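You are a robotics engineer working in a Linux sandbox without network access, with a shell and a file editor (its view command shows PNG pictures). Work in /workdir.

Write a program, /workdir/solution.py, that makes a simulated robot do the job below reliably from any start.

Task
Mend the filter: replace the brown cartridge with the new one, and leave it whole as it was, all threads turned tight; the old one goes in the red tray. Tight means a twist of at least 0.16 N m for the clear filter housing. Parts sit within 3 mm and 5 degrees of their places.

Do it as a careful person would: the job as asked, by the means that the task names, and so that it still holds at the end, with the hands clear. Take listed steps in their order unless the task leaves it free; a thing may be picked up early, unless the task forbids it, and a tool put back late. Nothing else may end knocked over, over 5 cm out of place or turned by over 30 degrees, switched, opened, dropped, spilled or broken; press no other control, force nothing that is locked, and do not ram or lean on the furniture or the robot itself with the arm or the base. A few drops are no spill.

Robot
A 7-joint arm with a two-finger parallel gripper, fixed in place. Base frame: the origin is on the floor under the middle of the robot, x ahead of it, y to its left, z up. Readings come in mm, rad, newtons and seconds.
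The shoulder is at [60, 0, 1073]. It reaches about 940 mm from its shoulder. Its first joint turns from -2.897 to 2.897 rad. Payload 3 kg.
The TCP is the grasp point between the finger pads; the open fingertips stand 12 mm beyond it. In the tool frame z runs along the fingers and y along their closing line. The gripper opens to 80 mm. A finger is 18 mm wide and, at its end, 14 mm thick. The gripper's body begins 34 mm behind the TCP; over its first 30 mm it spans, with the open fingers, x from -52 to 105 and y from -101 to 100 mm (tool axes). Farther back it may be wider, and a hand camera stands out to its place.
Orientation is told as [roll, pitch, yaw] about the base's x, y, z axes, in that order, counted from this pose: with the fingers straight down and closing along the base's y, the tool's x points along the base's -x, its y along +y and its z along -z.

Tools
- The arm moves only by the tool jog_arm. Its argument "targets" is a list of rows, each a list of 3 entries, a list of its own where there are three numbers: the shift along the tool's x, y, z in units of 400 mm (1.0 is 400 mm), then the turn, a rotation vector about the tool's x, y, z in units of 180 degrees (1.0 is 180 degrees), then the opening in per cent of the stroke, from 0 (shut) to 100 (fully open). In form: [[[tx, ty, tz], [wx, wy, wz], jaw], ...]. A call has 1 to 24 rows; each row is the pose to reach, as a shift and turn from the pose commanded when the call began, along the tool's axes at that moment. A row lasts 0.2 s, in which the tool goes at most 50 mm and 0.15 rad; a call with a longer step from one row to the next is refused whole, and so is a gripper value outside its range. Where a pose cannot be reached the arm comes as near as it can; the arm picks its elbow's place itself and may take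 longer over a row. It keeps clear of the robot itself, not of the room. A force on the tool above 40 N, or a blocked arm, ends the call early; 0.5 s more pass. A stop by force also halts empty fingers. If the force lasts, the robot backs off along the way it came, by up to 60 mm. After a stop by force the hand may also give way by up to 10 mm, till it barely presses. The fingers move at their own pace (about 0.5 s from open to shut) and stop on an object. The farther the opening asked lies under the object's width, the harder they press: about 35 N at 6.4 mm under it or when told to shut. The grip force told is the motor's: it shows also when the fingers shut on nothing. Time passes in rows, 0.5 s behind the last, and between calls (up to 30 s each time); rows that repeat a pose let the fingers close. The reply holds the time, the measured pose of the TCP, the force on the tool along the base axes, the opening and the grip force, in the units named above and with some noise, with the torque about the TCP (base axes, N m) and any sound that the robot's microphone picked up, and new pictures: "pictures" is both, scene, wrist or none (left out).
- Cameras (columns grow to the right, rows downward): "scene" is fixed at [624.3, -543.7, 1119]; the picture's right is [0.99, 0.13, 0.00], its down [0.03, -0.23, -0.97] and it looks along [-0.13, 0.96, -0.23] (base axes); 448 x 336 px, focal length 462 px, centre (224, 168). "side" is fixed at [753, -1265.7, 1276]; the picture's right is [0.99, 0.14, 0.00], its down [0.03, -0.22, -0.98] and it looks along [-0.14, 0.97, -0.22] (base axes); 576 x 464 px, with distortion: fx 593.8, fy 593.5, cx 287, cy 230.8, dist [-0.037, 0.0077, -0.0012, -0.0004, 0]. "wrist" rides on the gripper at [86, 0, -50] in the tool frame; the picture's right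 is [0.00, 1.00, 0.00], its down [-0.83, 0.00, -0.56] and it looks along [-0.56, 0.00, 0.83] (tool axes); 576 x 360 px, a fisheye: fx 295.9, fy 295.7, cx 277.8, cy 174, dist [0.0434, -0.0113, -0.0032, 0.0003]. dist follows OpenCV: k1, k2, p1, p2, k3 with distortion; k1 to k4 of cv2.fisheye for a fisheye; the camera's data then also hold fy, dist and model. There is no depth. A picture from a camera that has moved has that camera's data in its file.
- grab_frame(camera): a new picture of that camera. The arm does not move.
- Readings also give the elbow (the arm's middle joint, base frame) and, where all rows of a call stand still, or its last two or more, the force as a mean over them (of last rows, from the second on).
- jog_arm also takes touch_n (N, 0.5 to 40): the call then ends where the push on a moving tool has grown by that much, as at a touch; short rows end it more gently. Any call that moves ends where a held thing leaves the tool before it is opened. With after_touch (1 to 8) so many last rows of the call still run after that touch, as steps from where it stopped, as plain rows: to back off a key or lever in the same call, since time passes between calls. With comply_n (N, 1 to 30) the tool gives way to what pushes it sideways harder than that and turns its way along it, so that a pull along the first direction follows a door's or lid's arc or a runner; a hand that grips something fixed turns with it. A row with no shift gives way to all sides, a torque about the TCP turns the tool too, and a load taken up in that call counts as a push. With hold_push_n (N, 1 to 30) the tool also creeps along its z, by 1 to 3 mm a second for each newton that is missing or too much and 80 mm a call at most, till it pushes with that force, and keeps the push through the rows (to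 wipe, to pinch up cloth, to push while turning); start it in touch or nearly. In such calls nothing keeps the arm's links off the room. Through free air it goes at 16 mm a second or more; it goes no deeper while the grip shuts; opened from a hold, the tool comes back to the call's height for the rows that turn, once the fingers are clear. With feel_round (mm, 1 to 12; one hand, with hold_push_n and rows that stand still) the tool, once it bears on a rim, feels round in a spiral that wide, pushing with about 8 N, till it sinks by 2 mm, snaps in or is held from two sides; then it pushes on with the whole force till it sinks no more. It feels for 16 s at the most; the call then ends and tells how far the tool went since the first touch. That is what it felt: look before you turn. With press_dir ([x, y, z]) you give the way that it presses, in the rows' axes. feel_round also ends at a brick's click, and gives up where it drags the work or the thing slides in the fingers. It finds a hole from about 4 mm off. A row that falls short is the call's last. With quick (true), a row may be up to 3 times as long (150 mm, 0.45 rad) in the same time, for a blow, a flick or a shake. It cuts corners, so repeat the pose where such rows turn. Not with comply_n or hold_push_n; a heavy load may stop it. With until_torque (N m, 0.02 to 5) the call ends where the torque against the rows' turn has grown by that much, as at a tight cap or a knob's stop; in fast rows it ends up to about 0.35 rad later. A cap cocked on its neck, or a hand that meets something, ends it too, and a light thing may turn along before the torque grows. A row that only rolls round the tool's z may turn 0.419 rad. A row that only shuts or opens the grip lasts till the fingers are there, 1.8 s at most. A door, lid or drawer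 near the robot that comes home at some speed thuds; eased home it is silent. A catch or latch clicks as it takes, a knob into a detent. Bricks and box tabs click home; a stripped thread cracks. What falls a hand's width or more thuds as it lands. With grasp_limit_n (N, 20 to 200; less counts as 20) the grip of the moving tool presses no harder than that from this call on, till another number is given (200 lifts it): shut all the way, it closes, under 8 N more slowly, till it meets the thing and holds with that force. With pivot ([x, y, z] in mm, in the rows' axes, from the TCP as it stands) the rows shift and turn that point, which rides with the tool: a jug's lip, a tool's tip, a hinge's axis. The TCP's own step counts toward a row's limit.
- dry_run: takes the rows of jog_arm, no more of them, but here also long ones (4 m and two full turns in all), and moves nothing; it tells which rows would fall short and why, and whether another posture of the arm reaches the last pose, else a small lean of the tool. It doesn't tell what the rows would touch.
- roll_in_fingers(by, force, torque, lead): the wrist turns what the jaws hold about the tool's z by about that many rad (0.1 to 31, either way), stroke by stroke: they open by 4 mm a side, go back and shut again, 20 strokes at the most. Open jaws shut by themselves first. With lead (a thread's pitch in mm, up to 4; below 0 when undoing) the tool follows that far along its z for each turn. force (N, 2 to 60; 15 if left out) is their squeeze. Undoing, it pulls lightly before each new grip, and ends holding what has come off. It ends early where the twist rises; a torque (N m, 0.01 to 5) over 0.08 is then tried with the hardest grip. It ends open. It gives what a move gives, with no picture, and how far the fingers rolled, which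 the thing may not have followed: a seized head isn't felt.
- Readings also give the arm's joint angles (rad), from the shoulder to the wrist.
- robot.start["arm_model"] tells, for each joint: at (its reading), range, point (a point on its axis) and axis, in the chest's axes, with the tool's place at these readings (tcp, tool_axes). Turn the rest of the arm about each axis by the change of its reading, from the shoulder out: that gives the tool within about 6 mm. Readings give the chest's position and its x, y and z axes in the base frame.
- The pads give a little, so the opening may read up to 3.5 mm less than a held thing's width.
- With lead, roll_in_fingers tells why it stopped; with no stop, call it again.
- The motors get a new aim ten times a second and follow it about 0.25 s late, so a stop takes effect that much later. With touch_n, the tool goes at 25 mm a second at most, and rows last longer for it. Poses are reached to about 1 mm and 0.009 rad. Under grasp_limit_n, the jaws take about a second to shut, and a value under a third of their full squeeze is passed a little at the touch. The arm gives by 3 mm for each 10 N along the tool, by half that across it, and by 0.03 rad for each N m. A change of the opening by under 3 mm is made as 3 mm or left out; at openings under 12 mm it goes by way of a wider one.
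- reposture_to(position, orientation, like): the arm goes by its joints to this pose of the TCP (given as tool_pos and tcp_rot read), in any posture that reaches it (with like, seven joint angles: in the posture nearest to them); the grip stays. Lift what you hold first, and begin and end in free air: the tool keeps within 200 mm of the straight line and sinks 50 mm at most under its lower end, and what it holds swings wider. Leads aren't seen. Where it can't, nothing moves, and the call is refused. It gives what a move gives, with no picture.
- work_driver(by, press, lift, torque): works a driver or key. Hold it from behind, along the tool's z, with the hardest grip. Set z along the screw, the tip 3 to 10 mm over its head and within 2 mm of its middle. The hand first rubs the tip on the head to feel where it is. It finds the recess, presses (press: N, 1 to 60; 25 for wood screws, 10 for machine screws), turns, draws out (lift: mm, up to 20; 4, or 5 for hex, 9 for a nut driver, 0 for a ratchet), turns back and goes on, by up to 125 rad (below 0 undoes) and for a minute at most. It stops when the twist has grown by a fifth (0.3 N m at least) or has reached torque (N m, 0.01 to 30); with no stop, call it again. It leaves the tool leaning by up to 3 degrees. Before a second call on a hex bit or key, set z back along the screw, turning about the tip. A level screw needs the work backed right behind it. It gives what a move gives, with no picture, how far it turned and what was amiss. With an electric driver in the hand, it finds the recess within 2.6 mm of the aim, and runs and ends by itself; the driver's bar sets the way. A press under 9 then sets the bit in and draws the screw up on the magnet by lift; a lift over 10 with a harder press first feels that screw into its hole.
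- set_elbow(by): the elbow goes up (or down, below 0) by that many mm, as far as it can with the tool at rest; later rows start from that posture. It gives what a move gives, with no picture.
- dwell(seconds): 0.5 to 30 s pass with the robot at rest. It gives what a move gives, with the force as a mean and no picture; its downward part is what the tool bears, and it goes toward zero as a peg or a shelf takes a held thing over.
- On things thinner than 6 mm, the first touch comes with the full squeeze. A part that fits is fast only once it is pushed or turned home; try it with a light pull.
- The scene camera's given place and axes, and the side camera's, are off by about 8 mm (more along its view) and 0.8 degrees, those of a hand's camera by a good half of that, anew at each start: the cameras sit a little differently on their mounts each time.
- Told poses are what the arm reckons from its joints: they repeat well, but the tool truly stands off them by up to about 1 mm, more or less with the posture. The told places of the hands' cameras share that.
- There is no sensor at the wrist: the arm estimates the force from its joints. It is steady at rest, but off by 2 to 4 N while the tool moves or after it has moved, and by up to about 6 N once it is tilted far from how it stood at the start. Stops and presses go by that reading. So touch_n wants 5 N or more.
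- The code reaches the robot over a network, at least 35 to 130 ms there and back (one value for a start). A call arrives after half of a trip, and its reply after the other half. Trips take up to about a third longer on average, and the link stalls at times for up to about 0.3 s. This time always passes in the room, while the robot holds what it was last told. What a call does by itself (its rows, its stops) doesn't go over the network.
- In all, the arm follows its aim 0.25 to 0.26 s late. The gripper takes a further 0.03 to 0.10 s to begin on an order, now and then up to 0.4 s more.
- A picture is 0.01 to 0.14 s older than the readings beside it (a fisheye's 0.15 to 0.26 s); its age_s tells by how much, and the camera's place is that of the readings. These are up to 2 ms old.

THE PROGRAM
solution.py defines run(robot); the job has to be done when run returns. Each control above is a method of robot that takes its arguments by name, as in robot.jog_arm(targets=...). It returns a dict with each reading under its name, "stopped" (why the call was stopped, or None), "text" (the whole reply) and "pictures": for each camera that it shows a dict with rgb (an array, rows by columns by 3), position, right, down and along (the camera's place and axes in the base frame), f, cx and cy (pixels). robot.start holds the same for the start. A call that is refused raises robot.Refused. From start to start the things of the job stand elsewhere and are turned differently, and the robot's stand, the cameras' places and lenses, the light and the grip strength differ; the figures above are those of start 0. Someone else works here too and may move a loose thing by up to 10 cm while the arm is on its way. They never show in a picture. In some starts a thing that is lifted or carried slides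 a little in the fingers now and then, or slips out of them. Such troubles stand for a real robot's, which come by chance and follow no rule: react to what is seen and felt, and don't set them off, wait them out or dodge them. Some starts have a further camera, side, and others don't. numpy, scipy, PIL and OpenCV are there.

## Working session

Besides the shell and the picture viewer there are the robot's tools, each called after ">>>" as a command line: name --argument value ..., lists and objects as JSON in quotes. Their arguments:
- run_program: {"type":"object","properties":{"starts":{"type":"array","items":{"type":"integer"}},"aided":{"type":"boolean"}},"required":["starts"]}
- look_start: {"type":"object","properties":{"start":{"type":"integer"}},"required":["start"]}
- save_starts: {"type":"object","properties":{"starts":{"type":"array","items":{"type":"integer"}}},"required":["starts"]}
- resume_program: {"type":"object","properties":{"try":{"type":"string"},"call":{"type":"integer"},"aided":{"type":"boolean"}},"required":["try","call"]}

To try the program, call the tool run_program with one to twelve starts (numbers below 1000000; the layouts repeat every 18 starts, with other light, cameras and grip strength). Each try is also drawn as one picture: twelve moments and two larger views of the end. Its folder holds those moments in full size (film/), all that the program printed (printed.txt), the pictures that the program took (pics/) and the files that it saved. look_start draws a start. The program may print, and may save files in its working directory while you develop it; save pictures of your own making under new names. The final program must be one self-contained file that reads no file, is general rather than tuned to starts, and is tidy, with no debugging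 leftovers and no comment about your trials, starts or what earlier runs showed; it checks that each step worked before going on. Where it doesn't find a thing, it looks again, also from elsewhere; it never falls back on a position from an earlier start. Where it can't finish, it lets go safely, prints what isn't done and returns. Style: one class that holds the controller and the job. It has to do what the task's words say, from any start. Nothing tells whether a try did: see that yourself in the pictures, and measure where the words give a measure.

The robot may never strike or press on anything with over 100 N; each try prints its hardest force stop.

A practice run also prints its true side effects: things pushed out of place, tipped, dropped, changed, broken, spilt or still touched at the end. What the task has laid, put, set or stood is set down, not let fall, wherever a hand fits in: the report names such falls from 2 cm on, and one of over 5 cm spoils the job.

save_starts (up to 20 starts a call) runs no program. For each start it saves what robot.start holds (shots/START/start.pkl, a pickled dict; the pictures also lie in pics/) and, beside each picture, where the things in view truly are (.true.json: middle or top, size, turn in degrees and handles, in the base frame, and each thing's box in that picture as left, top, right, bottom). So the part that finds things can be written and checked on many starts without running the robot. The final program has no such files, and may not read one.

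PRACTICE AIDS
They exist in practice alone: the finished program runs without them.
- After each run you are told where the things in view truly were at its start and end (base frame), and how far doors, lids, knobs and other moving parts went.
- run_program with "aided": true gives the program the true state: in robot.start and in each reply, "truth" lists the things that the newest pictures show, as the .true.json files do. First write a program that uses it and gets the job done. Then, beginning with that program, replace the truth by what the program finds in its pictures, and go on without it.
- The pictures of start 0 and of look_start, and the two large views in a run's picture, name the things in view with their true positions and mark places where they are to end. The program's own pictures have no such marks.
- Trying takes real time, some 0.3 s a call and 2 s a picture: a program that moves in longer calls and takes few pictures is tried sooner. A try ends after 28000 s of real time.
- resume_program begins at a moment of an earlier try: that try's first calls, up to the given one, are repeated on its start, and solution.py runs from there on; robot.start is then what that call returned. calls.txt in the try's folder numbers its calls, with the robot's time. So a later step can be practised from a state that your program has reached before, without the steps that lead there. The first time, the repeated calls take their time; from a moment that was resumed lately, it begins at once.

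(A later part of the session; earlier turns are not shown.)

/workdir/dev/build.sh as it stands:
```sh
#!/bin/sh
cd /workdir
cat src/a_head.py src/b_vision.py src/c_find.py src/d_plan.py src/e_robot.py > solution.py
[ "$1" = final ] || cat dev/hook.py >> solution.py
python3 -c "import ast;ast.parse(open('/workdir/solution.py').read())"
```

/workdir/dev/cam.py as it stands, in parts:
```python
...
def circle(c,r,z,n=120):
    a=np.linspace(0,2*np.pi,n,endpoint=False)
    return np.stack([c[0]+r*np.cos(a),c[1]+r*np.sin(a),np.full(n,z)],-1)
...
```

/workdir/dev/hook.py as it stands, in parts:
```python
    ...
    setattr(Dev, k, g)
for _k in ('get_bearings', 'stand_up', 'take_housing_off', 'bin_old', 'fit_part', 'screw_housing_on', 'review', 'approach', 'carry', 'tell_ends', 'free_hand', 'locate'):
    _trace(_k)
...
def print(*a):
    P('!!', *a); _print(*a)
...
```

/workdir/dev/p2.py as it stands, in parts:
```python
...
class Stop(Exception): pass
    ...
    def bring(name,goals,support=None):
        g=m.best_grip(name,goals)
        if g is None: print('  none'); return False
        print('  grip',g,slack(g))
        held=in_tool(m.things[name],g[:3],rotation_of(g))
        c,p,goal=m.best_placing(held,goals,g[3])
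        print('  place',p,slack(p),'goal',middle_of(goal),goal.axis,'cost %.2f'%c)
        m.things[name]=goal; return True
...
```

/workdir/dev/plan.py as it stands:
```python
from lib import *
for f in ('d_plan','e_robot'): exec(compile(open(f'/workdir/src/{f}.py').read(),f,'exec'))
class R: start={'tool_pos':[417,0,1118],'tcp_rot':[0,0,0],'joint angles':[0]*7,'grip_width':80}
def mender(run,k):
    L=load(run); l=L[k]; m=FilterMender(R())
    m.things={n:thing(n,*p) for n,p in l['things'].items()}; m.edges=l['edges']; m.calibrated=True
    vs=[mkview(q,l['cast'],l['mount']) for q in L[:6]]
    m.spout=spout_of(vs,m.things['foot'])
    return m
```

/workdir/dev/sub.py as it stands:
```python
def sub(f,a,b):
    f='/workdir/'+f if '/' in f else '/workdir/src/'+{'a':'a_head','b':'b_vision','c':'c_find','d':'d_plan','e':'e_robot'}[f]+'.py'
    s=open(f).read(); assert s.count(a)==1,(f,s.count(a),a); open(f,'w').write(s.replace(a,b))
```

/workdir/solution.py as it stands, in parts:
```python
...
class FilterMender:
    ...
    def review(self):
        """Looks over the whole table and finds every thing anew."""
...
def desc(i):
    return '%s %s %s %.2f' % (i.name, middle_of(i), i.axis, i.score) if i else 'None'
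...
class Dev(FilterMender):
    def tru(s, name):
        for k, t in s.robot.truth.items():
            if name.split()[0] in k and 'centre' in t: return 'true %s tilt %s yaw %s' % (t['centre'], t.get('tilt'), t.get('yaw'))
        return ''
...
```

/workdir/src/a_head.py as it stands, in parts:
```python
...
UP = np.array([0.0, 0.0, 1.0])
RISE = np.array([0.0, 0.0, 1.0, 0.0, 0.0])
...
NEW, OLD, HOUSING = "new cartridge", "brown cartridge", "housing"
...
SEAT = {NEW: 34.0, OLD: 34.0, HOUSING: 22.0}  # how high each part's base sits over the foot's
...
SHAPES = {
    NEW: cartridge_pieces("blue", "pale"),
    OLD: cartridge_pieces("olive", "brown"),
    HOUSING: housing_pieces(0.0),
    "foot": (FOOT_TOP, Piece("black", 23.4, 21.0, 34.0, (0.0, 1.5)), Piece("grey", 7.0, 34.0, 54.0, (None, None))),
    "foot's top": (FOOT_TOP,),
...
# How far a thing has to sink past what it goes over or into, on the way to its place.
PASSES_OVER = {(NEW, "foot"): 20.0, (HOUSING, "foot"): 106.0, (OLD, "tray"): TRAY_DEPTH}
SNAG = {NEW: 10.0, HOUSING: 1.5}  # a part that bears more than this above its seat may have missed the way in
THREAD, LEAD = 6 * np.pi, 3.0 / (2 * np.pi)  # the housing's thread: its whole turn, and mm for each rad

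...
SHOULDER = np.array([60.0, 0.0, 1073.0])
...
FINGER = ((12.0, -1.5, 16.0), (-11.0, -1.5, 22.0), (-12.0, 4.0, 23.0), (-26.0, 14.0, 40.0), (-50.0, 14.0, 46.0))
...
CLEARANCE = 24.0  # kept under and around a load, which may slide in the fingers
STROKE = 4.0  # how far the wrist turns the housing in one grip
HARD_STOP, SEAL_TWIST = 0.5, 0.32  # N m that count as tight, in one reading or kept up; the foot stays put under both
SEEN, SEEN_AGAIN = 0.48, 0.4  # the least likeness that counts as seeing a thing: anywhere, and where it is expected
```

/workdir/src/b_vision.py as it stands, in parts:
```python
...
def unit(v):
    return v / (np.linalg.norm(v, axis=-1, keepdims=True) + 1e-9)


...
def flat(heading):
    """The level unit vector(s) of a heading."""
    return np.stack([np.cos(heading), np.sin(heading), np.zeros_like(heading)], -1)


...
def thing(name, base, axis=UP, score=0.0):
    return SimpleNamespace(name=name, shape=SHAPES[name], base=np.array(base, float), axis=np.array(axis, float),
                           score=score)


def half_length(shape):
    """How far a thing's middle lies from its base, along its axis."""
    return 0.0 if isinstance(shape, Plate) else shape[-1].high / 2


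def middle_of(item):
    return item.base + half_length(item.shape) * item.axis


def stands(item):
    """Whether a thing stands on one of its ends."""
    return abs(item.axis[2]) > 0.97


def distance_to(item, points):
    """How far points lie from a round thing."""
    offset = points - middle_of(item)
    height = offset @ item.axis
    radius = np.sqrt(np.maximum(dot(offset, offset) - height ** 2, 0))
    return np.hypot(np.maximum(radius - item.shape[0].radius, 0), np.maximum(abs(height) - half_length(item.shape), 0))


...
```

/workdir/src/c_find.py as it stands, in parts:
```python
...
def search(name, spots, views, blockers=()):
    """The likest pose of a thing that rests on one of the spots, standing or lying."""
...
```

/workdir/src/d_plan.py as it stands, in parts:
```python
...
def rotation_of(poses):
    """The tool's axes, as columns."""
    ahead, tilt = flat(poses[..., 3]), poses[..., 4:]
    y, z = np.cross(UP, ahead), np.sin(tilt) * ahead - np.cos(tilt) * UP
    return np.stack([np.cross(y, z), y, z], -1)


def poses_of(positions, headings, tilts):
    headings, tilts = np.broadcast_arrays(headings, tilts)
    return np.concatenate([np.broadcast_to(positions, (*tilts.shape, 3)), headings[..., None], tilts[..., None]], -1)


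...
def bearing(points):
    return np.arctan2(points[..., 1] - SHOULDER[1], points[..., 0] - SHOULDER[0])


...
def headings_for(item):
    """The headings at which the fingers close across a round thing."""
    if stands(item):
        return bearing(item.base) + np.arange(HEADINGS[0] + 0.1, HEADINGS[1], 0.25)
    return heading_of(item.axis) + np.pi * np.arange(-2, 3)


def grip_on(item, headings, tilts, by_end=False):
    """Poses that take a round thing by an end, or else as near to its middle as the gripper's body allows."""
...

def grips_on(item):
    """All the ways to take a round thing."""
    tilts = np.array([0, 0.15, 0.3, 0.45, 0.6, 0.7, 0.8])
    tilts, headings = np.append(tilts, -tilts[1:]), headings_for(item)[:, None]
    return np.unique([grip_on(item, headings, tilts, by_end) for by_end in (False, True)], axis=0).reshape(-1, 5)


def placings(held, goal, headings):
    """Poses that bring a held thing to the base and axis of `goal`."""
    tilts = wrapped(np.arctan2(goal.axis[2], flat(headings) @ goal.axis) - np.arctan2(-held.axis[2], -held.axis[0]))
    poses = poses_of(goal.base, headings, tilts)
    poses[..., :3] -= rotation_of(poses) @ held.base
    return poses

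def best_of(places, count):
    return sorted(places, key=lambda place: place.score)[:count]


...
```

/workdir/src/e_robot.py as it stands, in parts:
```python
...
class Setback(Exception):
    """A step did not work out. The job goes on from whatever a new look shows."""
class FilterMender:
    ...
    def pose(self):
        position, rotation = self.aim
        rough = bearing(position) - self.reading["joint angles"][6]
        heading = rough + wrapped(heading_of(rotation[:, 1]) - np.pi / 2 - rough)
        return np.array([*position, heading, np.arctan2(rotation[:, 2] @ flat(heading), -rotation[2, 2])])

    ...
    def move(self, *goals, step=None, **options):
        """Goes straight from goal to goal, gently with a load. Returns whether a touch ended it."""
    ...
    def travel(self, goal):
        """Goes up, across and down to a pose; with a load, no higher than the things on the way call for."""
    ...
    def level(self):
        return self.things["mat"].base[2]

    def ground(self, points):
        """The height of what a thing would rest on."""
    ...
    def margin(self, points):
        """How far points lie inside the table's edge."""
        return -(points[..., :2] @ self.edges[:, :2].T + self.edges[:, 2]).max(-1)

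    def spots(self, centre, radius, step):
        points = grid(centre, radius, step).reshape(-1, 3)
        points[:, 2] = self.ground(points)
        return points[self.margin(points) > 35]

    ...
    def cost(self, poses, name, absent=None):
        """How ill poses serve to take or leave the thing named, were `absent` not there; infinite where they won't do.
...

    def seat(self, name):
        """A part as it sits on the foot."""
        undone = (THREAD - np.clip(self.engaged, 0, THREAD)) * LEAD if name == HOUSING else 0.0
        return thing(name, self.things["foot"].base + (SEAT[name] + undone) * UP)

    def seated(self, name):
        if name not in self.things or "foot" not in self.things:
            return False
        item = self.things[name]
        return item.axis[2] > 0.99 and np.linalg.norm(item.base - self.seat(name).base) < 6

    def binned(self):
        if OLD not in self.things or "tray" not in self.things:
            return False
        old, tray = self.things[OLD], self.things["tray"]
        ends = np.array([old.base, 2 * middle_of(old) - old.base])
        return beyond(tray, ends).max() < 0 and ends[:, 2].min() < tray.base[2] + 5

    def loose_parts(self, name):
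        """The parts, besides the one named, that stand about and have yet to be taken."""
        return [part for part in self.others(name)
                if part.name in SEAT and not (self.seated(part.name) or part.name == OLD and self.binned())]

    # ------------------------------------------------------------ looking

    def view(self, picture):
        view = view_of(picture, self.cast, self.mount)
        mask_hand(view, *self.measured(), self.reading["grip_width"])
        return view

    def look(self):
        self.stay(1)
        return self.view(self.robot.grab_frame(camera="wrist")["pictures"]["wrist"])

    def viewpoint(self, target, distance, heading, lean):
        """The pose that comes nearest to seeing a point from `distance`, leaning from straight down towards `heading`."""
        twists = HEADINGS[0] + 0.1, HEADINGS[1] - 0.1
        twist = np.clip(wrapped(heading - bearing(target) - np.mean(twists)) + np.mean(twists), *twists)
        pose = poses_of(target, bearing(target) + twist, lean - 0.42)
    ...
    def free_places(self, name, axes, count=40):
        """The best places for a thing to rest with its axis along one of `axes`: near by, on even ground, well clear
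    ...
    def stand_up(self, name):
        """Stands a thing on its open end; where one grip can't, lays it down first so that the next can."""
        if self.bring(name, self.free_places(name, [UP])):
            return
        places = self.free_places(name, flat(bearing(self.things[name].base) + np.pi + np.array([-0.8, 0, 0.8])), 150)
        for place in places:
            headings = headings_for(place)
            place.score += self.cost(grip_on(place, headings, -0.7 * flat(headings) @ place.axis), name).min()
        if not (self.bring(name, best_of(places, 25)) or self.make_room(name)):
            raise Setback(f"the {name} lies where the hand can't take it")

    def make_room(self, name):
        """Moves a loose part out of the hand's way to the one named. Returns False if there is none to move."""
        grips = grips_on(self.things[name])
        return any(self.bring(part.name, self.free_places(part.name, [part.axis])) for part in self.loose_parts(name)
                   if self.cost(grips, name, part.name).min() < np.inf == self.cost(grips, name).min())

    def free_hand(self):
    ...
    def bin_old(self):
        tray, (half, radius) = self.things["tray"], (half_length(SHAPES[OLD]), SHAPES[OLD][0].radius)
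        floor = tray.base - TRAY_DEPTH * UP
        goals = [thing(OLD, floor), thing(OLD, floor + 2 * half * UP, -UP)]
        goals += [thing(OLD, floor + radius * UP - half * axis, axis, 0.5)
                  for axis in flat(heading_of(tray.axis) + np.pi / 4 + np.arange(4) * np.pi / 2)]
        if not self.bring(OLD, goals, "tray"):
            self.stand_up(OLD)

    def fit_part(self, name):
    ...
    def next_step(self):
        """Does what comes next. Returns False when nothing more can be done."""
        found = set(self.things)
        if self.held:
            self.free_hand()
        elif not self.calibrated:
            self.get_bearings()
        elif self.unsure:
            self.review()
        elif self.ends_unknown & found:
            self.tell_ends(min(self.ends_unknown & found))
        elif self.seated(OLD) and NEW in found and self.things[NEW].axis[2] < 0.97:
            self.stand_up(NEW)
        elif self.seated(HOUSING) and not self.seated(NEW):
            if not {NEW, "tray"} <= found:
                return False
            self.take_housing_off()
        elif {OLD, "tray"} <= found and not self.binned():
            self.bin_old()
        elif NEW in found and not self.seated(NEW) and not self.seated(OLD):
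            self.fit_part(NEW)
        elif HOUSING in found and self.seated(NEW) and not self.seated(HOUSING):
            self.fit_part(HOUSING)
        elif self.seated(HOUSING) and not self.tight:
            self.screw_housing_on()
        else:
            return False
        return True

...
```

```bash
cd /workdir/dev && python3 - <<'E'
from sub import sub
sub('e', '''        """Stands a thing on its open end; where one grip can't, lays it down first so that the next can."""
        if self.bring(name, self.free_places(name, [UP])):
            return
        places = self.free_places(name, flat(bearing(self.things[name].base) + np.pi + np.array([-0.8, 0, 0.8])), 150)
        for place in places:
            headings = headings_for(place)
            place.score += self.cost(grip_on(place, headings, -0.7 * flat(headings) @ place.axis), name).min()
        if not (self.bring(name, best_of(places, 25)) or self.make_room(name)):
            raise Setback(f"the {name} lies where the hand can't take it")
''', '''        """Stands a thing on its open end; where one grip can't, lays it down first so that the next can. Returns False
        if the hand can't take it."""
        if self.bring(name, self.free_places(name, [UP])):
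            return True
        places = self.free_places(name, flat(bearing(self.things[name].base) + np.pi + np.array([-0.8, 0, 0.8])), 150)
        for place in places:
            headings = headings_for(place)
            place.score += self.cost(grip_on(place, headings, -0.7 * flat(headings) @ place.axis), name).min()
        return self.bring(name, best_of(places, 25))

    def ready(self, name):
        """Gets a thing one step nearer to standing where the hand can take it."""
        if not (self.stand_up(name) or self.make_room(name) or self.roll_out(name)):
            raise Setback(f"the {name} lies where the hand can't take it")
''')
sub('e', '''        grips = grips_on(self.things[name])
        return any(self.bring(part.name, self.free_places(part.name, [part.axis])) for part in self.loose_parts(name)
                   if self.cost(grips, name, part.name).min() < np.inf == self.cost(grips, name).min())
''', '''        item = self.things[name]
        hindrances = [part for part in self.loose_parts(name) if self.takeable(item, part.name)]
        return not self.takeable(item) and any(self.bring(part.name, self.free_places(part.name, [part.axis]))
                                               for part in hindrances)

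    def roll_out(self, name):
        """Rolls a lying thing over even ground, stroke by stroke under the shut fingertips, to where the hand can take
        it. Returns False if there is no way to."""
        item, obstacles = self.things[name], self.obstacles(name)
        across, presses = unit(np.cross(UP, item.axis)), presses_on(item)
        for strokes, way in product((2, 4, 6, 8), (ROLL * across, -ROLL * across)):
            there = thing(name, item.base + strokes * way, item.axis)
            costs = self.cost(presses, name) + self.cost(presses + (*(strokes * way), 0, 0), name)
            even = self.ground(middle_of(there) + way) == self.ground(middle_of(item))
            clear = distance_to(there, obstacles).min() > 3 and self.margin(middle_of(there)) > 50
            if even and clear and costs.min() < np.inf and not stands(item) and self.takeable(there):
                break
        else:
            return False
        way, self.opening = np.append(way, (0, 0)), 0.0
        self.travel(presses[costs.argmin()] + 40 * RISE)
        for start in presses[costs.argmin()] + (np.arange(strokes)[:, None] - 0.5) * way:
            self.move(start + 10 * RISE)
            if not self.move(start - 6 * RISE, step=1.5, touch_n=6):
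                raise Setback(f"the {name} is not where it was")
            self.move(self.pose() + 2 * way, step=3)
            self.move(self.pose() + 12 * RISE)
        self.things[name], self.unsure = there, True
        return True
''')
sub('e', '''    def seat(self, name):
''', '''    def takeable(self, item, absent=None):
        return self.cost(grips_on(item), item.name, absent).min() < np.inf

    def seat(self, name):
''')
sub('e', '''            self.stand_up(OLD)
''', '''            self.ready(OLD)
''')
sub('e', '''"foot"):
            self.stand_up(name)
''', '''"foot"):
            self.ready(name)
''')
sub('e', '''        elif self.seated(OLD) and NEW in found and self.things[NEW].axis[2] < 0.97:
            self.stand_up(NEW)
''', '''        elif self.seated(OLD) and NEW in found and self.things[NEW].axis[2] < 0.97 and self.takeable(self.things[NEW]):
            self.ready(NEW)
''')
sub('d', '''def grips_on(item):
    """All the ways to take a round thing."""
    tilts = np.array([0, 0.15, 0.3, 0.45, 0.6, 0.7, 0.8])
    tilts, headings = np.append(tilts, -tilts[1:]), headings_for(item)[:, None]
    return np.unique([grip_on(item, headings, tilts, by_end) for by_end in (False, True)], axis=0).reshape(-1, 5)
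''', '''def grips_on(item):
    """All the ways to take a round thing."""
    return np.reshape([grip_on(item, headings_for(item)[:, None], TILTS, by_end) for by_end in (False, True)], (-1, 5))


def presses_on(item):
    """All the ways to set the shut fingertips on top of a lying thing, so that they can roll it."""
    top = middle_of(item) + item.shape[0].radius * UP
    poses = poses_of(top, headings_for(item)[:, None] + np.pi / 2, TILTS).reshape(-1, 5)
    rotations = rotation_of(poses)
    poses[:, :3] -= 9 * np.sign(poses[:, 4:]) * rotations[..., 0] + FINGER[0][0] * rotations[..., 2]
    return poses
''')
sub('a', '''STROKE = 4.0  # how far the wrist turns the housing in one grip
''', '''TILTS = np.array([0, 0.15, -0.15, 0.3, -0.3, 0.45, -0.45, 0.6, -0.6, 0.7, -0.7, 0.8, -0.8])
ROLL = 12.0  # how far a lying thing rolls under one stroke of the fingertips
STROKE = 4.0  # how far the wrist turns the housing in one grip
''')
E
sed -i "s/'free_hand', 'locate')/'free_hand', 'locate', 'roll_out', 'make_room')/" hook.py
cat > mc.py <<'E'
# Monte Carlo: which lying poses can be taken?
from plan import *
import sys, glob
rng=np.random.default_rng(0)
class Stop(Exception): pass
def stop(*a,**k): raise Stop
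for run in sys.argv[2:]:
    m=mender(run,8); name={'n':NEW,'o':OLD,'h':HOUSING}[sys.argv[1]]
    m.things={n:i for n,i in m.things.items() if n not in SEAT}; m.things[NEW if name==HOUSING else OLD]=m.seat(NEW if name==HOUSING else OLD)
    if name!=HOUSING: m.things.pop(OLD,None)
    m.travel=stop
    sp=m.spots(m.things['foot'].base,300,10); r=SHAPES[name][0].radius; h=half_length(SHAPES[name]); res=[]; bad=[]
    sp=sp[(sp[:,2]<=m.level()+5)&(np.linalg.norm((sp-m.things['foot'].base)[:,:2],axis=1)<300)]
    while len(res)<150:
        s=sp[rng.integers(len(sp))]; ax=flat(rng.uniform(0,6.28)); it=thing(name,s+r*UP-h*ax,ax)
        lf=m.things.get('leaflet')
        if distance_to(it,m.obstacles(name)).min()<1: continue
        if lf is not None and (s-lf.base)@(np.cross(UP,lf.axis))>-125 and abs((s-lf.base)@lf.axis)<230: continue
        m.things[name]=it
        if m.takeable(it): res.append(0); continue
        try: m.roll_out(name); res.append(2); bad.append(int(np.linalg.norm((s-SHOULDER)[:2])))
        except Stop: res.append(1)
    print(run,np.bincount(res,minlength=3),sorted(bad))
E
python3 mc.py n 028_start150 028_start140 028_start157 028_start135 026_start17; python3 mc.py h 028_start150 028_start140 028_start157 028_start135 026_start17
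```

```text
028_start150 [124   5  21] [639, 662, 737, 749, 762, 769, 772, 773, 787, 801, 804, 809, 811, 832, 840, 846, 848, 856, 862, 868, 872]
028_start140 [123   6  21] [559, 624, 731, 739, 749, 749, 750, 755, 766, 766, 768, 772, 776, 789, 792, 810, 822, 837, 865, 877, 886]
028_start157 [83 11 56] [670, 793, 804, 817, 825, 838, 838, 839, 841, 844, 849, 855, 856, 857, 861, 861, 863, 865, 867, 867, 869, 874, 877, 877, 880, 882, 885, 886, 888, 889, 889, 892, 892, 892, 892, 895, 896, 897, 897, 899, 902, 902, 904, 905, 906, 914, 916, 918, 919, 921, 926, 932, 941, 942, 945, 945]
028_start135 [120  10  20] [679, 760, 768, 773, 774, 782, 788, 798, 813, 822, 823, 832, 843, 849, 851, 853, 858, 860, 866, 867]
026_start17 [77 11 62] [674, 768, 846, 849, 854, 870, 873, 874, 875, 875, 877, 877, 882, 884, 889, 889, 891, 894, 895, 897, 898, 900, 901, 902, 902, 905, 906, 910, 910, 911, 911, 912, 912, 914, 914, 916, 917, 918, 919, 920, 920, 921, 923, 924, 926, 932, 933, 936, 941, 941, 942, 944, 946, 961, 967, 978, 981, 989, 991, 993, 994, 1010]
028_start150 [139   2   9] [762, 772, 773, 804, 809, 811, 848, 856, 862]
028_start140 [137   1  12] [739, 741, 749, 755, 759, 792, 810, 837, 837, 865, 874, 877]
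028_start157 [113   5  32] [818, 825, 832, 832, 841, 846, 853, 855, 857, 857, 860, 866, 867, 867, 868, 868, 874, 874, 879, 881, 886, 887, 889, 892, 895, 897, 899, 904, 905, 911, 933, 941]
028_start135 [119  13  18] [783, 797, 798, 803, 805, 806, 813, 815, 817, 823, 824, 825, 832, 833, 841, 844, 860, 866]
026_start17 [90  7 53] [829, 847, 857, 871, 874, 874, 877, 879, 881, 881, 889, 890, 891, 894, 895, 896, 902, 906, 910, 910, 910, 910, 912, 914, 914, 922, 923, 930, 931, 933, 933, 936, 937, 941, 942, 942, 944, 946, 949, 951, 951, 953, 955, 958, 960, 963, 966, 967, 972, 977, 979, 991, 999]
```

```bash
cd /workdir/dev && cat > mc.py <<'E'
# Monte Carlo: which lying poses can be taken?
from plan import *
import sys, glob
rng=np.random.default_rng(0)
class Stop(Exception): pass
def stop(*a,**k): raise Stop
ims=[]
for run in sys.argv[2:]:
    m=mender(run,8); name={'n':NEW,'o':OLD,'h':HOUSING}[sys.argv[1]]
    m.things={n:i for n,i in m.things.items() if n not in SEAT}
    if name==HOUSING: m.things[NEW]=m.seat(NEW)
    m.travel=stop
    F=m.things['foot'].base; im=np.full((640,640,3),255,np.uint8)
    px=lambda p: tuple(np.int32([320-(p[1]-F[1])*0.8,320-(p[0]-F[0])*0.8]).tolist())
    for p in m.obstacles(name):
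        if p[2]<830: cv2.circle(im,px(p),2,(0,0,0),-1)
    M=m.things['mat']; ac=np.cross(UP,M.axis)
    cv2.polylines(im,[np.int32([px(M.base+a*280*M.axis+b*85*ac) for a,b in((1,1),(1,-1),(-1,-1),(-1,1))])],True,(200,100,0))
    for R in (780,870): cv2.circle(im,px(SHOULDER),int(R*0.8),(150,150,150))
    sp=m.spots(F,300,10); r=SHAPES[name][0].radius; h=half_length(SHAPES[name]); res=[]; bad=[]
    sp=sp[(sp[:,2]<=m.level()+5)&(np.linalg.norm((sp-F)[:,:2],axis=1)<300)]
    while len(res)<250:
        s=sp[rng.integers(len(sp))]; ax=flat(rng.uniform(0,6.28)); it=thing(name,s+r*UP-h*ax,ax)
        lf=m.things.get('leaflet')
        if distance_to(it,m.obstacles(name)).min()<1: continue
        if lf is not None and abs((s-lf.base)@(np.cross(UP,lf.axis)))<105 and abs((s-lf.base)@lf.axis)<230: continue
        m.things[name]=it
        if m.takeable(it): res.append(0)
        else:
          try: m.roll_out(name); res.append(2)
          except Stop: res.append(1)
        cv2.line(im,px(s-20*ax),px(s+20*ax),[(170,230,170),(0,160,255),(0,0,255)][res[-1]],2)
    print(run,np.bincount(res,minlength=3)); ims.append(im)
cv2.imwrite('m.png',np.hstack(ims))
E
python3 mc.py n 028_start150 028_start140 028_start157
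```

```text
028_start150 [198   7  45]
028_start140 [195  20  35]
028_start157 [166  16  68]
```

View /workdir/dev/m.png

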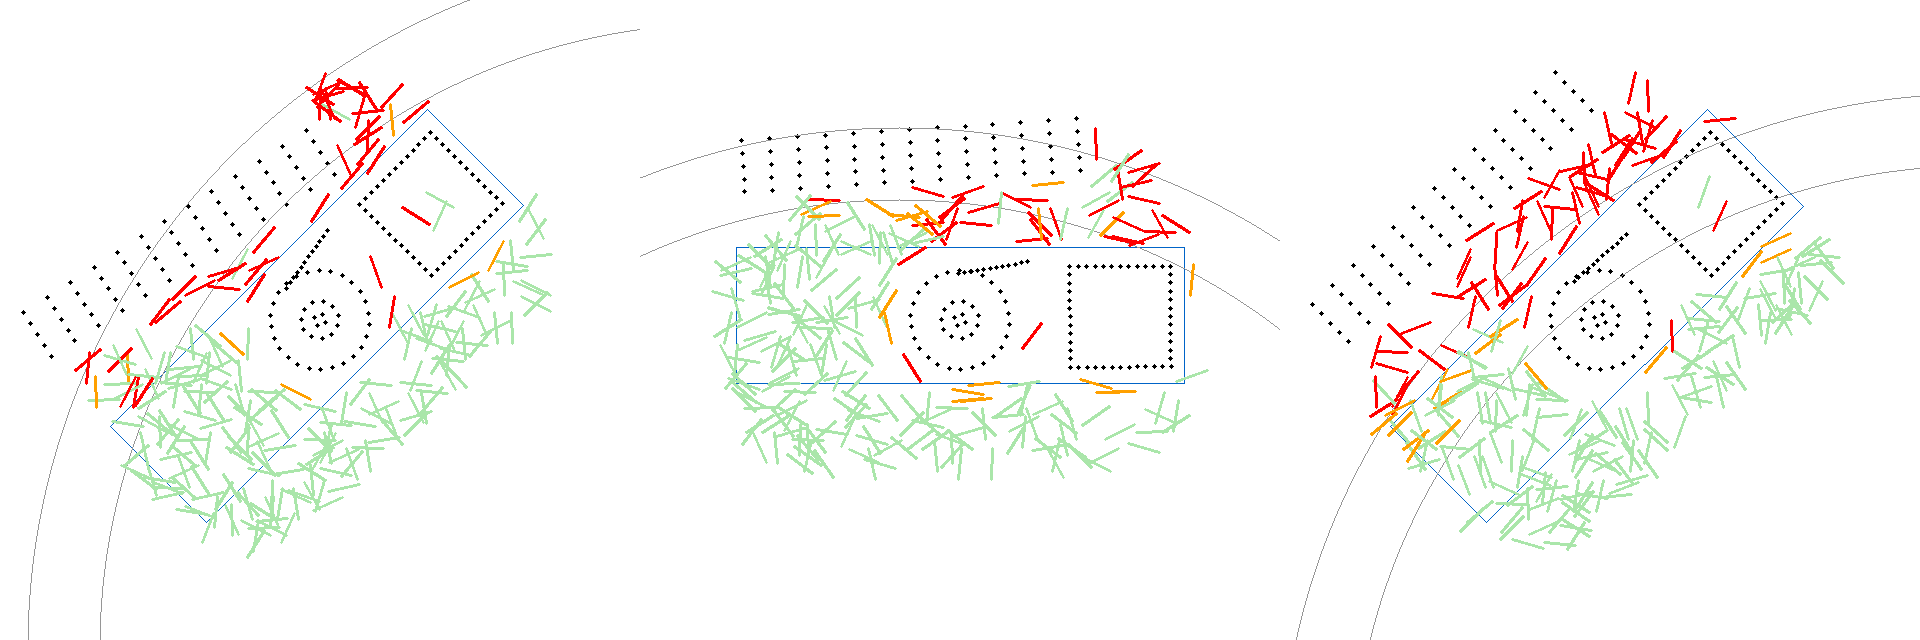

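```bash
cd /workdir && cat > dev/land.py <<'E'
import re,glob,sys,numpy as np
for f in sorted(glob.glob('runs/0*_start*/trace.txt')):
    run=f.split('/')[1]
    if int(run[:3])<int(sys.argv[1]): continue
    L=open(f).read().split('\n'); foot=None
    for i,l in enumerate(L):
        m=re.search(r'mount.*true \[([^\]]*)\] tilt \S+ yaw (\S+)',l)
        if m: foot=np.array(eval(m.group(1))); yaw=np.radians(float(m.group(2)))
        m=re.match(r'!! Setback: the (.*) slipped',l)
        if m and foot is not None:
            name=m.group(1); u=np.array([np.cos(yaw),np.sin(yaw),0]); v=np.cross([0,0,1],u)
            p=[q for q in L[:i] if re.match(r'\s+#\d+ t',q)][-1]; p=np.array(eval(re.search(r'\[([^\]]*)\]',p).group(1)))
            for q in L[i:]:
                k=re.search(r'note \S+ \S+ %s .*true \[([^\]]*)\] tilt (\S+) yaw (\S+)'%name,q)
                if k:
                    t=np.array(eval(k.group(1)))
                    print('%-13s %-6s from u%5.0f v%5.0f z%5.0f  to u%5.0f v%5.0f z%4.0f tilt %s'%(run,name[:5],(p-foot)@u,(p-foot)@v,p[2],(t-foot)@u,(t-foot)@v,t[2],k.group(2))); break
E
python3 dev/land.py 20
```

```text
020_start13   new c  from u -267 v -174 z  788  to u -262 v -136 z 750 tilt 90
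020_start2    housi  from u -126 v  -93 z  884  to u -100 v -296 z  29 tilt 90
020_start3    housi  from u -201 v   22 z  882  to u -173 v   10 z 767 tilt 90
020_start3    housi  from u    1 v   -2 z 1018  to u    1 v   -1 z 839 tilt 0
023_start14   new c  from u -228 v  -63 z  845  to u -260 v  -65 z 757 tilt 91
023_start14   new c  from u -218 v  -28 z  844  to u -230 v  -23 z 789 tilt 0
025_start110  brown  from u   23 v    1 z  903  to u   83 v   47 z 769 tilt 104
025_start111  housi  from u  -84 v   -7 z  995  to u -173 v  200 z 759 tilt 90
025_start112  brown  from u   95 v   -0 z  880  to u   95 v    2 z 789 tilt 0
025_start113  housi  from u  -84 v  -83 z  888  to u -351 v -349 z  29 tilt 90
025_start114  new c  from u -155 v  -10 z  855  to u -151 v   -9 z 789 tilt 0
025_start115  new c  from u -153 v  -31 z  880  to u -152 v  -33 z 789 tilt 0
025_start116  new c  from u -155 v   42 z  877  to u -155 v   43 z 789 tilt 0
025_start117  new c  from u -103 v   25 z  862  to u -102 v   24 z 789 tilt 0
025_start118  housi  from u  -79 v   25 z  962  to u -175 v   31 z 767 tilt 90
025_start119  housi  from u  269 v  -37 z  941  to u  342 v  -54 z 763 tilt 93
025_start120  housi  from u    0 v   -1 z  981  to u   -1 v   -1 z 839 tilt 0
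025_start120  housi  from u  -10 v  -14 z 1026  to u   -1 v   -1 z 839 tilt 0
025_start17   brown  from u   34 v   -0 z  903  to u  105 v  -18 z 785 tilt 85
025_start17   new c  from u -173 v   80 z  852  to u -103 v  142 z 750 tilt 90
026_start110  brown  from u   23 v    2 z  903  to u   84 v   49 z 764 tilt 97
026_start111  housi  from u  -80 v   17 z  995  to u -174 v   47 z 767 tilt 90
026_start118  housi  from u  -78 v   19 z  962  to u -171 v   42 z 767 tilt 90
026_start121  housi  from u  -83 v  -14 z  926  to u  107 v -151 z  29 tilt 90
026_start121  new c  from u -179 v  -28 z  850  to u -207 v  -11 z 758 tilt 90
026_start121  new c  from u -169 v  -32 z  835  to u -165 v  -33 z 758 tilt 90
026_start121  new c  from u -181 v  -42 z  827  to u -197 v  -47 z 758 tilt 90
026_start121  new c  from u -226 v  -50 z  808  to u -197 v  -47 z 758 tilt 90
026_start122  housi  from u -105 v   33 z  904  to u -106 v   31 z 807 tilt 0
026_start123  housi  from u  -71 v    7 z 1018  to u -163 v  -16 z 767 tilt 90
026_start124  housi  from u -115 v   29 z  896  to u -115 v   31 z 807 tilt 0
026_start125  new c  from u  -97 v   45 z  861  to u  -98 v   48 z 789 tilt 0
026_start126  housi  from u  -25 v   -2 z 1027  to u -260 v   34 z 766 tilt 90
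026_start127  housi  from u -260 v  -41 z  897  to u -260 v  -41 z 807 tilt 0
026_start17   brown  from u   34 v   -1 z  903  to u  105 v   -8 z 784 tilt 85
027_start139  new c  from u -232 v  -61 z  851  to u -641 v -680 z  20 tilt 90
027_start153  new c  from u -139 v  111 z  786  to u -175 v  154 z 750 tilt 90
027_start153  new c  from u -180 v   67 z  790  to u -202 v   66 z 758 tilt 90
027_start153  new c  from u -205 v   14 z  851  to u -235 v    5 z 758 tilt 90
027_start153  new c  from u -209 v    3 z  849  to u -231 v   28 z 758 tilt 90
027_start153  housi  from u   -0 v    1 z 1027  to u    0 v    0 z 839 tilt 0
027_start171  new c  from u -141 v  109 z  790  to u -149 v  138 z 754 tilt 95
027_start171  new c  from u -165 v   78 z  793  to u -118 v  183 z 750 tilt 90
```

```bash
cd /workdir && dev/build.sh && cat >> solution.py <<'E'
class Roller(Dev):
    def ready(s, name):
        b = s.things[name].base.copy(); s.n = getattr(s, 'n', 0) + 1
        s.takeable = lambda item, absent=None: np.linalg.norm(item.base - b) > 40
        print('before', desc(s.things[name]), s.tru(name))
        print('rolled', s.roll_out(name), desc(s.things[name])); del s.takeable
        s.review(); print('after', desc(s.things[name]), s.tru(name))
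        if s.n > 1: raise RuntimeError('enough')
Dev = Roller
E
```

```text
(no output)
```

>>> run_program --starts '[140,135,157,150]' --aided true

```text
start 140: the program ran to its end; ended at 471 s after 267 calls; force stops 1, the hardest at 40 N; side effects: none; picture: runs/029_start140/film.png
truly, at the start (base frame, mm): new cartridge middle [548.0, 141.0, 750.0], turned -89.0 degrees; clear filter housing middle [690.0, -75.0, 830.0], turned -90.0 degrees; brown cartridge middle [690.0, -75.0, 823.0], turned -90.0 degrees; red tray top [695.0, -275.0, 742.0], turned -90.0 degrees; red tray middle [695.0, -275.0, 753.0], turned -90.0 degrees; filter foot middle [694.0, -88.0, 771.0], turned -90.0 degrees
truly, at the end (base frame, mm): new cartridge middle [537.0, 108.0, 750.0], turned -89.0 degrees; clear filter housing middle [725.0, 93.0, 807.0], turned -23.0 degrees; brown cartridge middle [695.0, -276.0, 793.0], turned -91.0 degrees; red tray top [695.0, -275.0, 742.0], turned -90.0 degrees; filter foot middle [695.0, -88.0, 771.0], turned -90.0 degrees; blue filter mat middle [695.0, -75.0, 734.0], turned -90.0 degrees; pizza roll middle [814.0, 287.0, 613.0], turned 90.0 degrees; platter middle [860.0, 245.0, 603.0], turned -90.0 degrees; red tray middle [695.0, -275.0, 753.0], turned -90.0 degrees; tap filter leaflet middle [956.0, -8.0, 863.0], turned -86.0 degrees; pizza roll middle [906.0, 287.0, 613.0], turned -130.0 degrees
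truly, parts that move: pizza box lid flap turns from 90 (shut) to 0 (open) degrees: 0 at the start, 0 to 0 on the way, 0 at the end
before new cartridge [548.39 140.75 750.95] [-1.   -0.02 -0.01] 0.00 true [548.0, 141.0, 750.0] tilt 90 yaw -89.0
Setback: the new cartridge is not where it was.
before new cartridge [546.37 140.92 751.81] [-1.   -0.03  0.  ] 0.87 true [548.0, 142.0, 750.0] tilt 90 yaw -87.0
Setback: the new cartridge is not where it was.
before new cartridge [544.9  140.62 752.03] [-1.   -0.03  0.01] 0.86 true [546.0, 141.0, 750.0] tilt 90 yaw -87.0
Setback: the new cartridge is not where it was.
before new cartridge [546.19 129.86 751.66] [-1.   -0.03  0.01] 0.83 true [547.0, 130.0, 750.0] tilt 90 yaw -88.0
Setback: the new cartridge is not where it was.
before new cartridge [544.9  130.6  752.86] [-1.   -0.02  0.  ] 0.85 true [546.0, 131.0, 750.0] tilt 90 yaw -89.0
Setback: the new cartridge is not where it was.
before new cartridge [536.79 127.84 753.13] [-1.   -0.06  0.02] 0.83 true [538.0, 129.0, 750.0] tilt 90 yaw -87.0
Setback: the new cartridge is not where it was.
before new cartridge [538.22 116.04 752.21] [-1.   -0.05  0.01] 0.80 true [540.0, 116.0, 750.0] tilt 90 yaw -87.0
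Setback: the new cartridge is not where it was.
before new cartridge [537.73 117.02 752.43] [-1.   -0.05  0.01] 0.85 true [539.0, 118.0, 750.0] tilt 90 yaw -87.0
Setback: the new cartridge is not where it was.
The hand could not be taken clear: stopped in row 1: the force on the tool passed its limit at 40 N (the readings are from after the stop); the commanded pose is now the measured one.
Not done: fit the new cartridge; screw the housing on tight.
END t=470 calls=267 pics=36 cpu=15

start 135: the program ran to its end; ended at 76 s after 48 calls; force stops 0; side effects: none; picture: runs/029_start135/film.png
truly, at the start (base frame, mm): new cartridge middle [514.0, 671.0, 750.0], turned -45.0 degrees; clear filter housing middle [506.0, 470.0, 830.0], turned -45.0 degrees; brown cartridge middle [506.0, 470.0, 823.0], turned -45.0 degrees; red tray top [651.0, 332.0, 742.0], turned -45.0 degrees
truly, at the end (base frame, mm): new cartridge middle [514.0, 671.0, 750.0], turned -45.0 degrees; clear filter housing middle [506.0, 470.0, 830.0], turned -45.0 degrees; brown cartridge middle [506.0, 470.0, 823.0], turned -45.0 degrees; red tray top [651.0, 332.0, 742.0], turned -45.0 degrees; filter foot middle [518.0, 464.0, 771.0], turned -45.0 degrees; blue filter mat middle [509.0, 474.0, 734.0], turned -45.0 degrees
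before new cartridge [513.13 669.1  749.36] [ 0.7   0.71 -0.01] 0.78 true [514.0, 671.0, 750.0] tilt 90 yaw -45.0
rolled False new cartridge [513.13 669.1  749.36] [ 0.7   0.71 -0.01] 0.78
after new cartridge [512.65 669.   750.47] [0.7  0.72 0.01] 0.79 true [514.0, 671.0, 750.0] tilt 90 yaw -45.0
before new cartridge [512.65 669.   750.47] [0.7  0.72 0.01] 0.79 true [514.0, 671.0, 750.0] tilt 90 yaw -45.0
rolled False new cartridge [512.65 669.   750.47] [0.7  0.72 0.01] 0.79
after new cartridge [512.56 668.88 750.4 ] [0.7  0.72 0.01] 0.80 true [514.0, 671.0, 750.0] tilt 90 yaw -45.0
Traceback (most recent call last):
  File "solution.py", line 1527, in run
    m.mend()
    ~~~~~~^^
  File "solution.py", line 1448, in mend
    if self.setbacks > 6 or not self.next_step():
                                ~~~~~~~~~~~~~~^^
  File "solution.py", line 1418, in next_step
    self.ready(NEW)
    ~~~~~~~~~~^^^^^
  File "solution.py", line 1540, in ready
    if s.n > 1: raise RuntimeError('enough')
                ^^^^^^^^^^^^^^^^^^^^^^^^^^^^
RuntimeError: enough

END t=76 calls=48 pics=13 cpu=8

start 157: the program ran to its end; ended at 389 s after 219 calls; force stops 0; side effects: none; picture: runs/029_start157/film.png
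truly, at the start (base frame, mm): new cartridge middle [359.0, 557.0, 750.0], turned 128.0 degrees; clear filter housing middle [647.0, 470.0, 830.0], turned -45.0 degrees; brown cartridge middle [647.0, 470.0, 823.0], turned -45.0 degrees; red tray top [792.0, 332.0, 742.0], turned -45.0 degrees
truly, at the end (base frame, mm): new cartridge middle [382.0, 549.0, 750.0], turned 134.0 degrees; clear filter housing middle [521.0, 563.0, 807.0], turned 20.0 degrees; brown cartridge middle [792.0, 333.0, 793.0], turned -45.0 degrees; red tray top [792.0, 332.0, 742.0], turned -45.0 degrees; filter foot middle [660.0, 464.0, 771.0], turned -45.0 degrees; blue filter mat middle [651.0, 474.0, 734.0], turned -45.0 degrees
before new cartridge [356.75 554.92 751.13] [-0.79 -0.62  0.02] 0.00 true [359.0, 557.0, 750.0] tilt 90 yaw 128.0
Setback: the new cartridge is not where it was.
before new cartridge [359.77 552.94 752.75] [-0.78 -0.63  0.04] 0.77 true [361.0, 554.0, 750.0] tilt 90 yaw 128.0
Setback: the new cartridge is not where it was.
before new cartridge [358.1  551.32 753.15] [-0.78 -0.63  0.03] 0.77 true [359.0, 553.0, 750.0] tilt 90 yaw 128.0
Setback: the new cartridge is not where it was.
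before new cartridge [366.08 557.46 753.56] [-0.78 -0.62 -0.  ] 0.76 true [367.0, 559.0, 750.0] tilt 90 yaw 128.0
Setback: the new cartridge is not where it was.
before new cartridge [368.89 557.61 753.65] [-0.78 -0.63  0.01] 0.79 true [370.0, 559.0, 750.0] tilt 90 yaw 128.0
Setback: the new cartridge is not where it was.
before new cartridge [368.26 556.9  753.4 ] [-0.78 -0.63  0.01] 0.79 true [369.0, 558.0, 750.0] tilt 90 yaw 128.0
Setback: the new cartridge is not where it was.
before new cartridge [371.13 556.27 752.26] [-0.77 -0.64  0.  ] 0.83 true [372.0, 557.0, 750.0] tilt 90 yaw 129.0
Setback: the new cartridge is not where it was.
before new cartridge [370.01 551.   752.99] [-0.77 -0.64 -0.01] 0.78 true [371.0, 552.0, 750.0] tilt 90 yaw 130.0
Setback: the new cartridge is not where it was.
Not done: fit the new cartridge; screw the housing on tight.
END t=389 calls=219 pics=36 cpu=14

start 150: the program ran to its end; ended at 420 s after 234 calls; force stops 0; side effects: none; picture: runs/029_start150/film.png
truly, at the start (base frame, mm): new cartridge middle [240.0, 521.0, 750.0], turned -45.0 degrees; clear filter housing middle [470.0, 506.0, 830.0], turned -45.0 degrees; brown cartridge middle [470.0, 506.0, 823.0], turned -45.0 degrees; red tray top [615.0, 368.0, 742.0], turned -45.0 degrees; filter foot middle [482.0, 500.0, 771.0], turned -45.0 degrees
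truly, at the end (base frame, mm): new cartridge middle [227.0, 519.0, 750.0], turned 136.0 degrees; clear filter housing middle [363.0, 639.0, 807.0], turned 21.0 degrees; brown cartridge middle [614.0, 366.0, 793.0], turned -49.0 degrees; red tray top [615.0, 368.0, 742.0], turned -45.0 degrees; filter foot middle [481.0, 498.0, 771.0], turned -46.0 degrees; blue filter mat middle [474.0, 509.0, 734.0], turned -45.0 degrees
before new cartridge [238.35 519.18 749.76] [-0.71 -0.7   0.02] 0.00 true [240.0, 521.0, 750.0] tilt 90 yaw -45.0
Setback: the new cartridge is not where it was.
before new cartridge [244.28 515.21 752.22] [-0.71 -0.71  0.02] 0.82 true [246.0, 516.0, 750.0] tilt 90 yaw -46.0
Setback: the new cartridge is not where it was.
before new cartridge [233.52 530.1  754.32] [-0.69 -0.72  0.04] 0.80 true [235.0, 532.0, 750.0] tilt 90 yaw 136.0
Setback: the new cartridge is not where it was.
before new cartridge [232.53 531.47 753.51] [-0.7  -0.71  0.01] 0.83 true [234.0, 533.0, 750.0] tilt 90 yaw 135.0
Setback: the new cartridge is not where it was.
before new cartridge [232.76 531.15 753.34] [-0.7  -0.71  0.  ] 0.81 true [234.0, 532.0, 750.0] tilt 90 yaw 135.0
Setback: the new cartridge is not where it was.
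before new cartridge [232.69 531.27 753.62] [-0.7  -0.71  0.02] 0.84 true [234.0, 532.0, 750.0] tilt 90 yaw 135.0
Setback: the new cartridge is not where it was.
before new cartridge [230.27 528.27 753.17] [-0.7  -0.72  0.03] 0.85 true [232.0, 530.0, 750.0] tilt 90 yaw 135.0
Setback: the new cartridge is not where it was.
before new cartridge [230.31 527.06 754.31] [-0.7  -0.72  0.03] 0.82 true [232.0, 529.0, 750.0] tilt 90 yaw 135.0
Setback: the new cartridge is not where it was.
Not done: fit the new cartridge; screw the housing on tight.
END t=420 calls=234 pics=36 cpu=15
```

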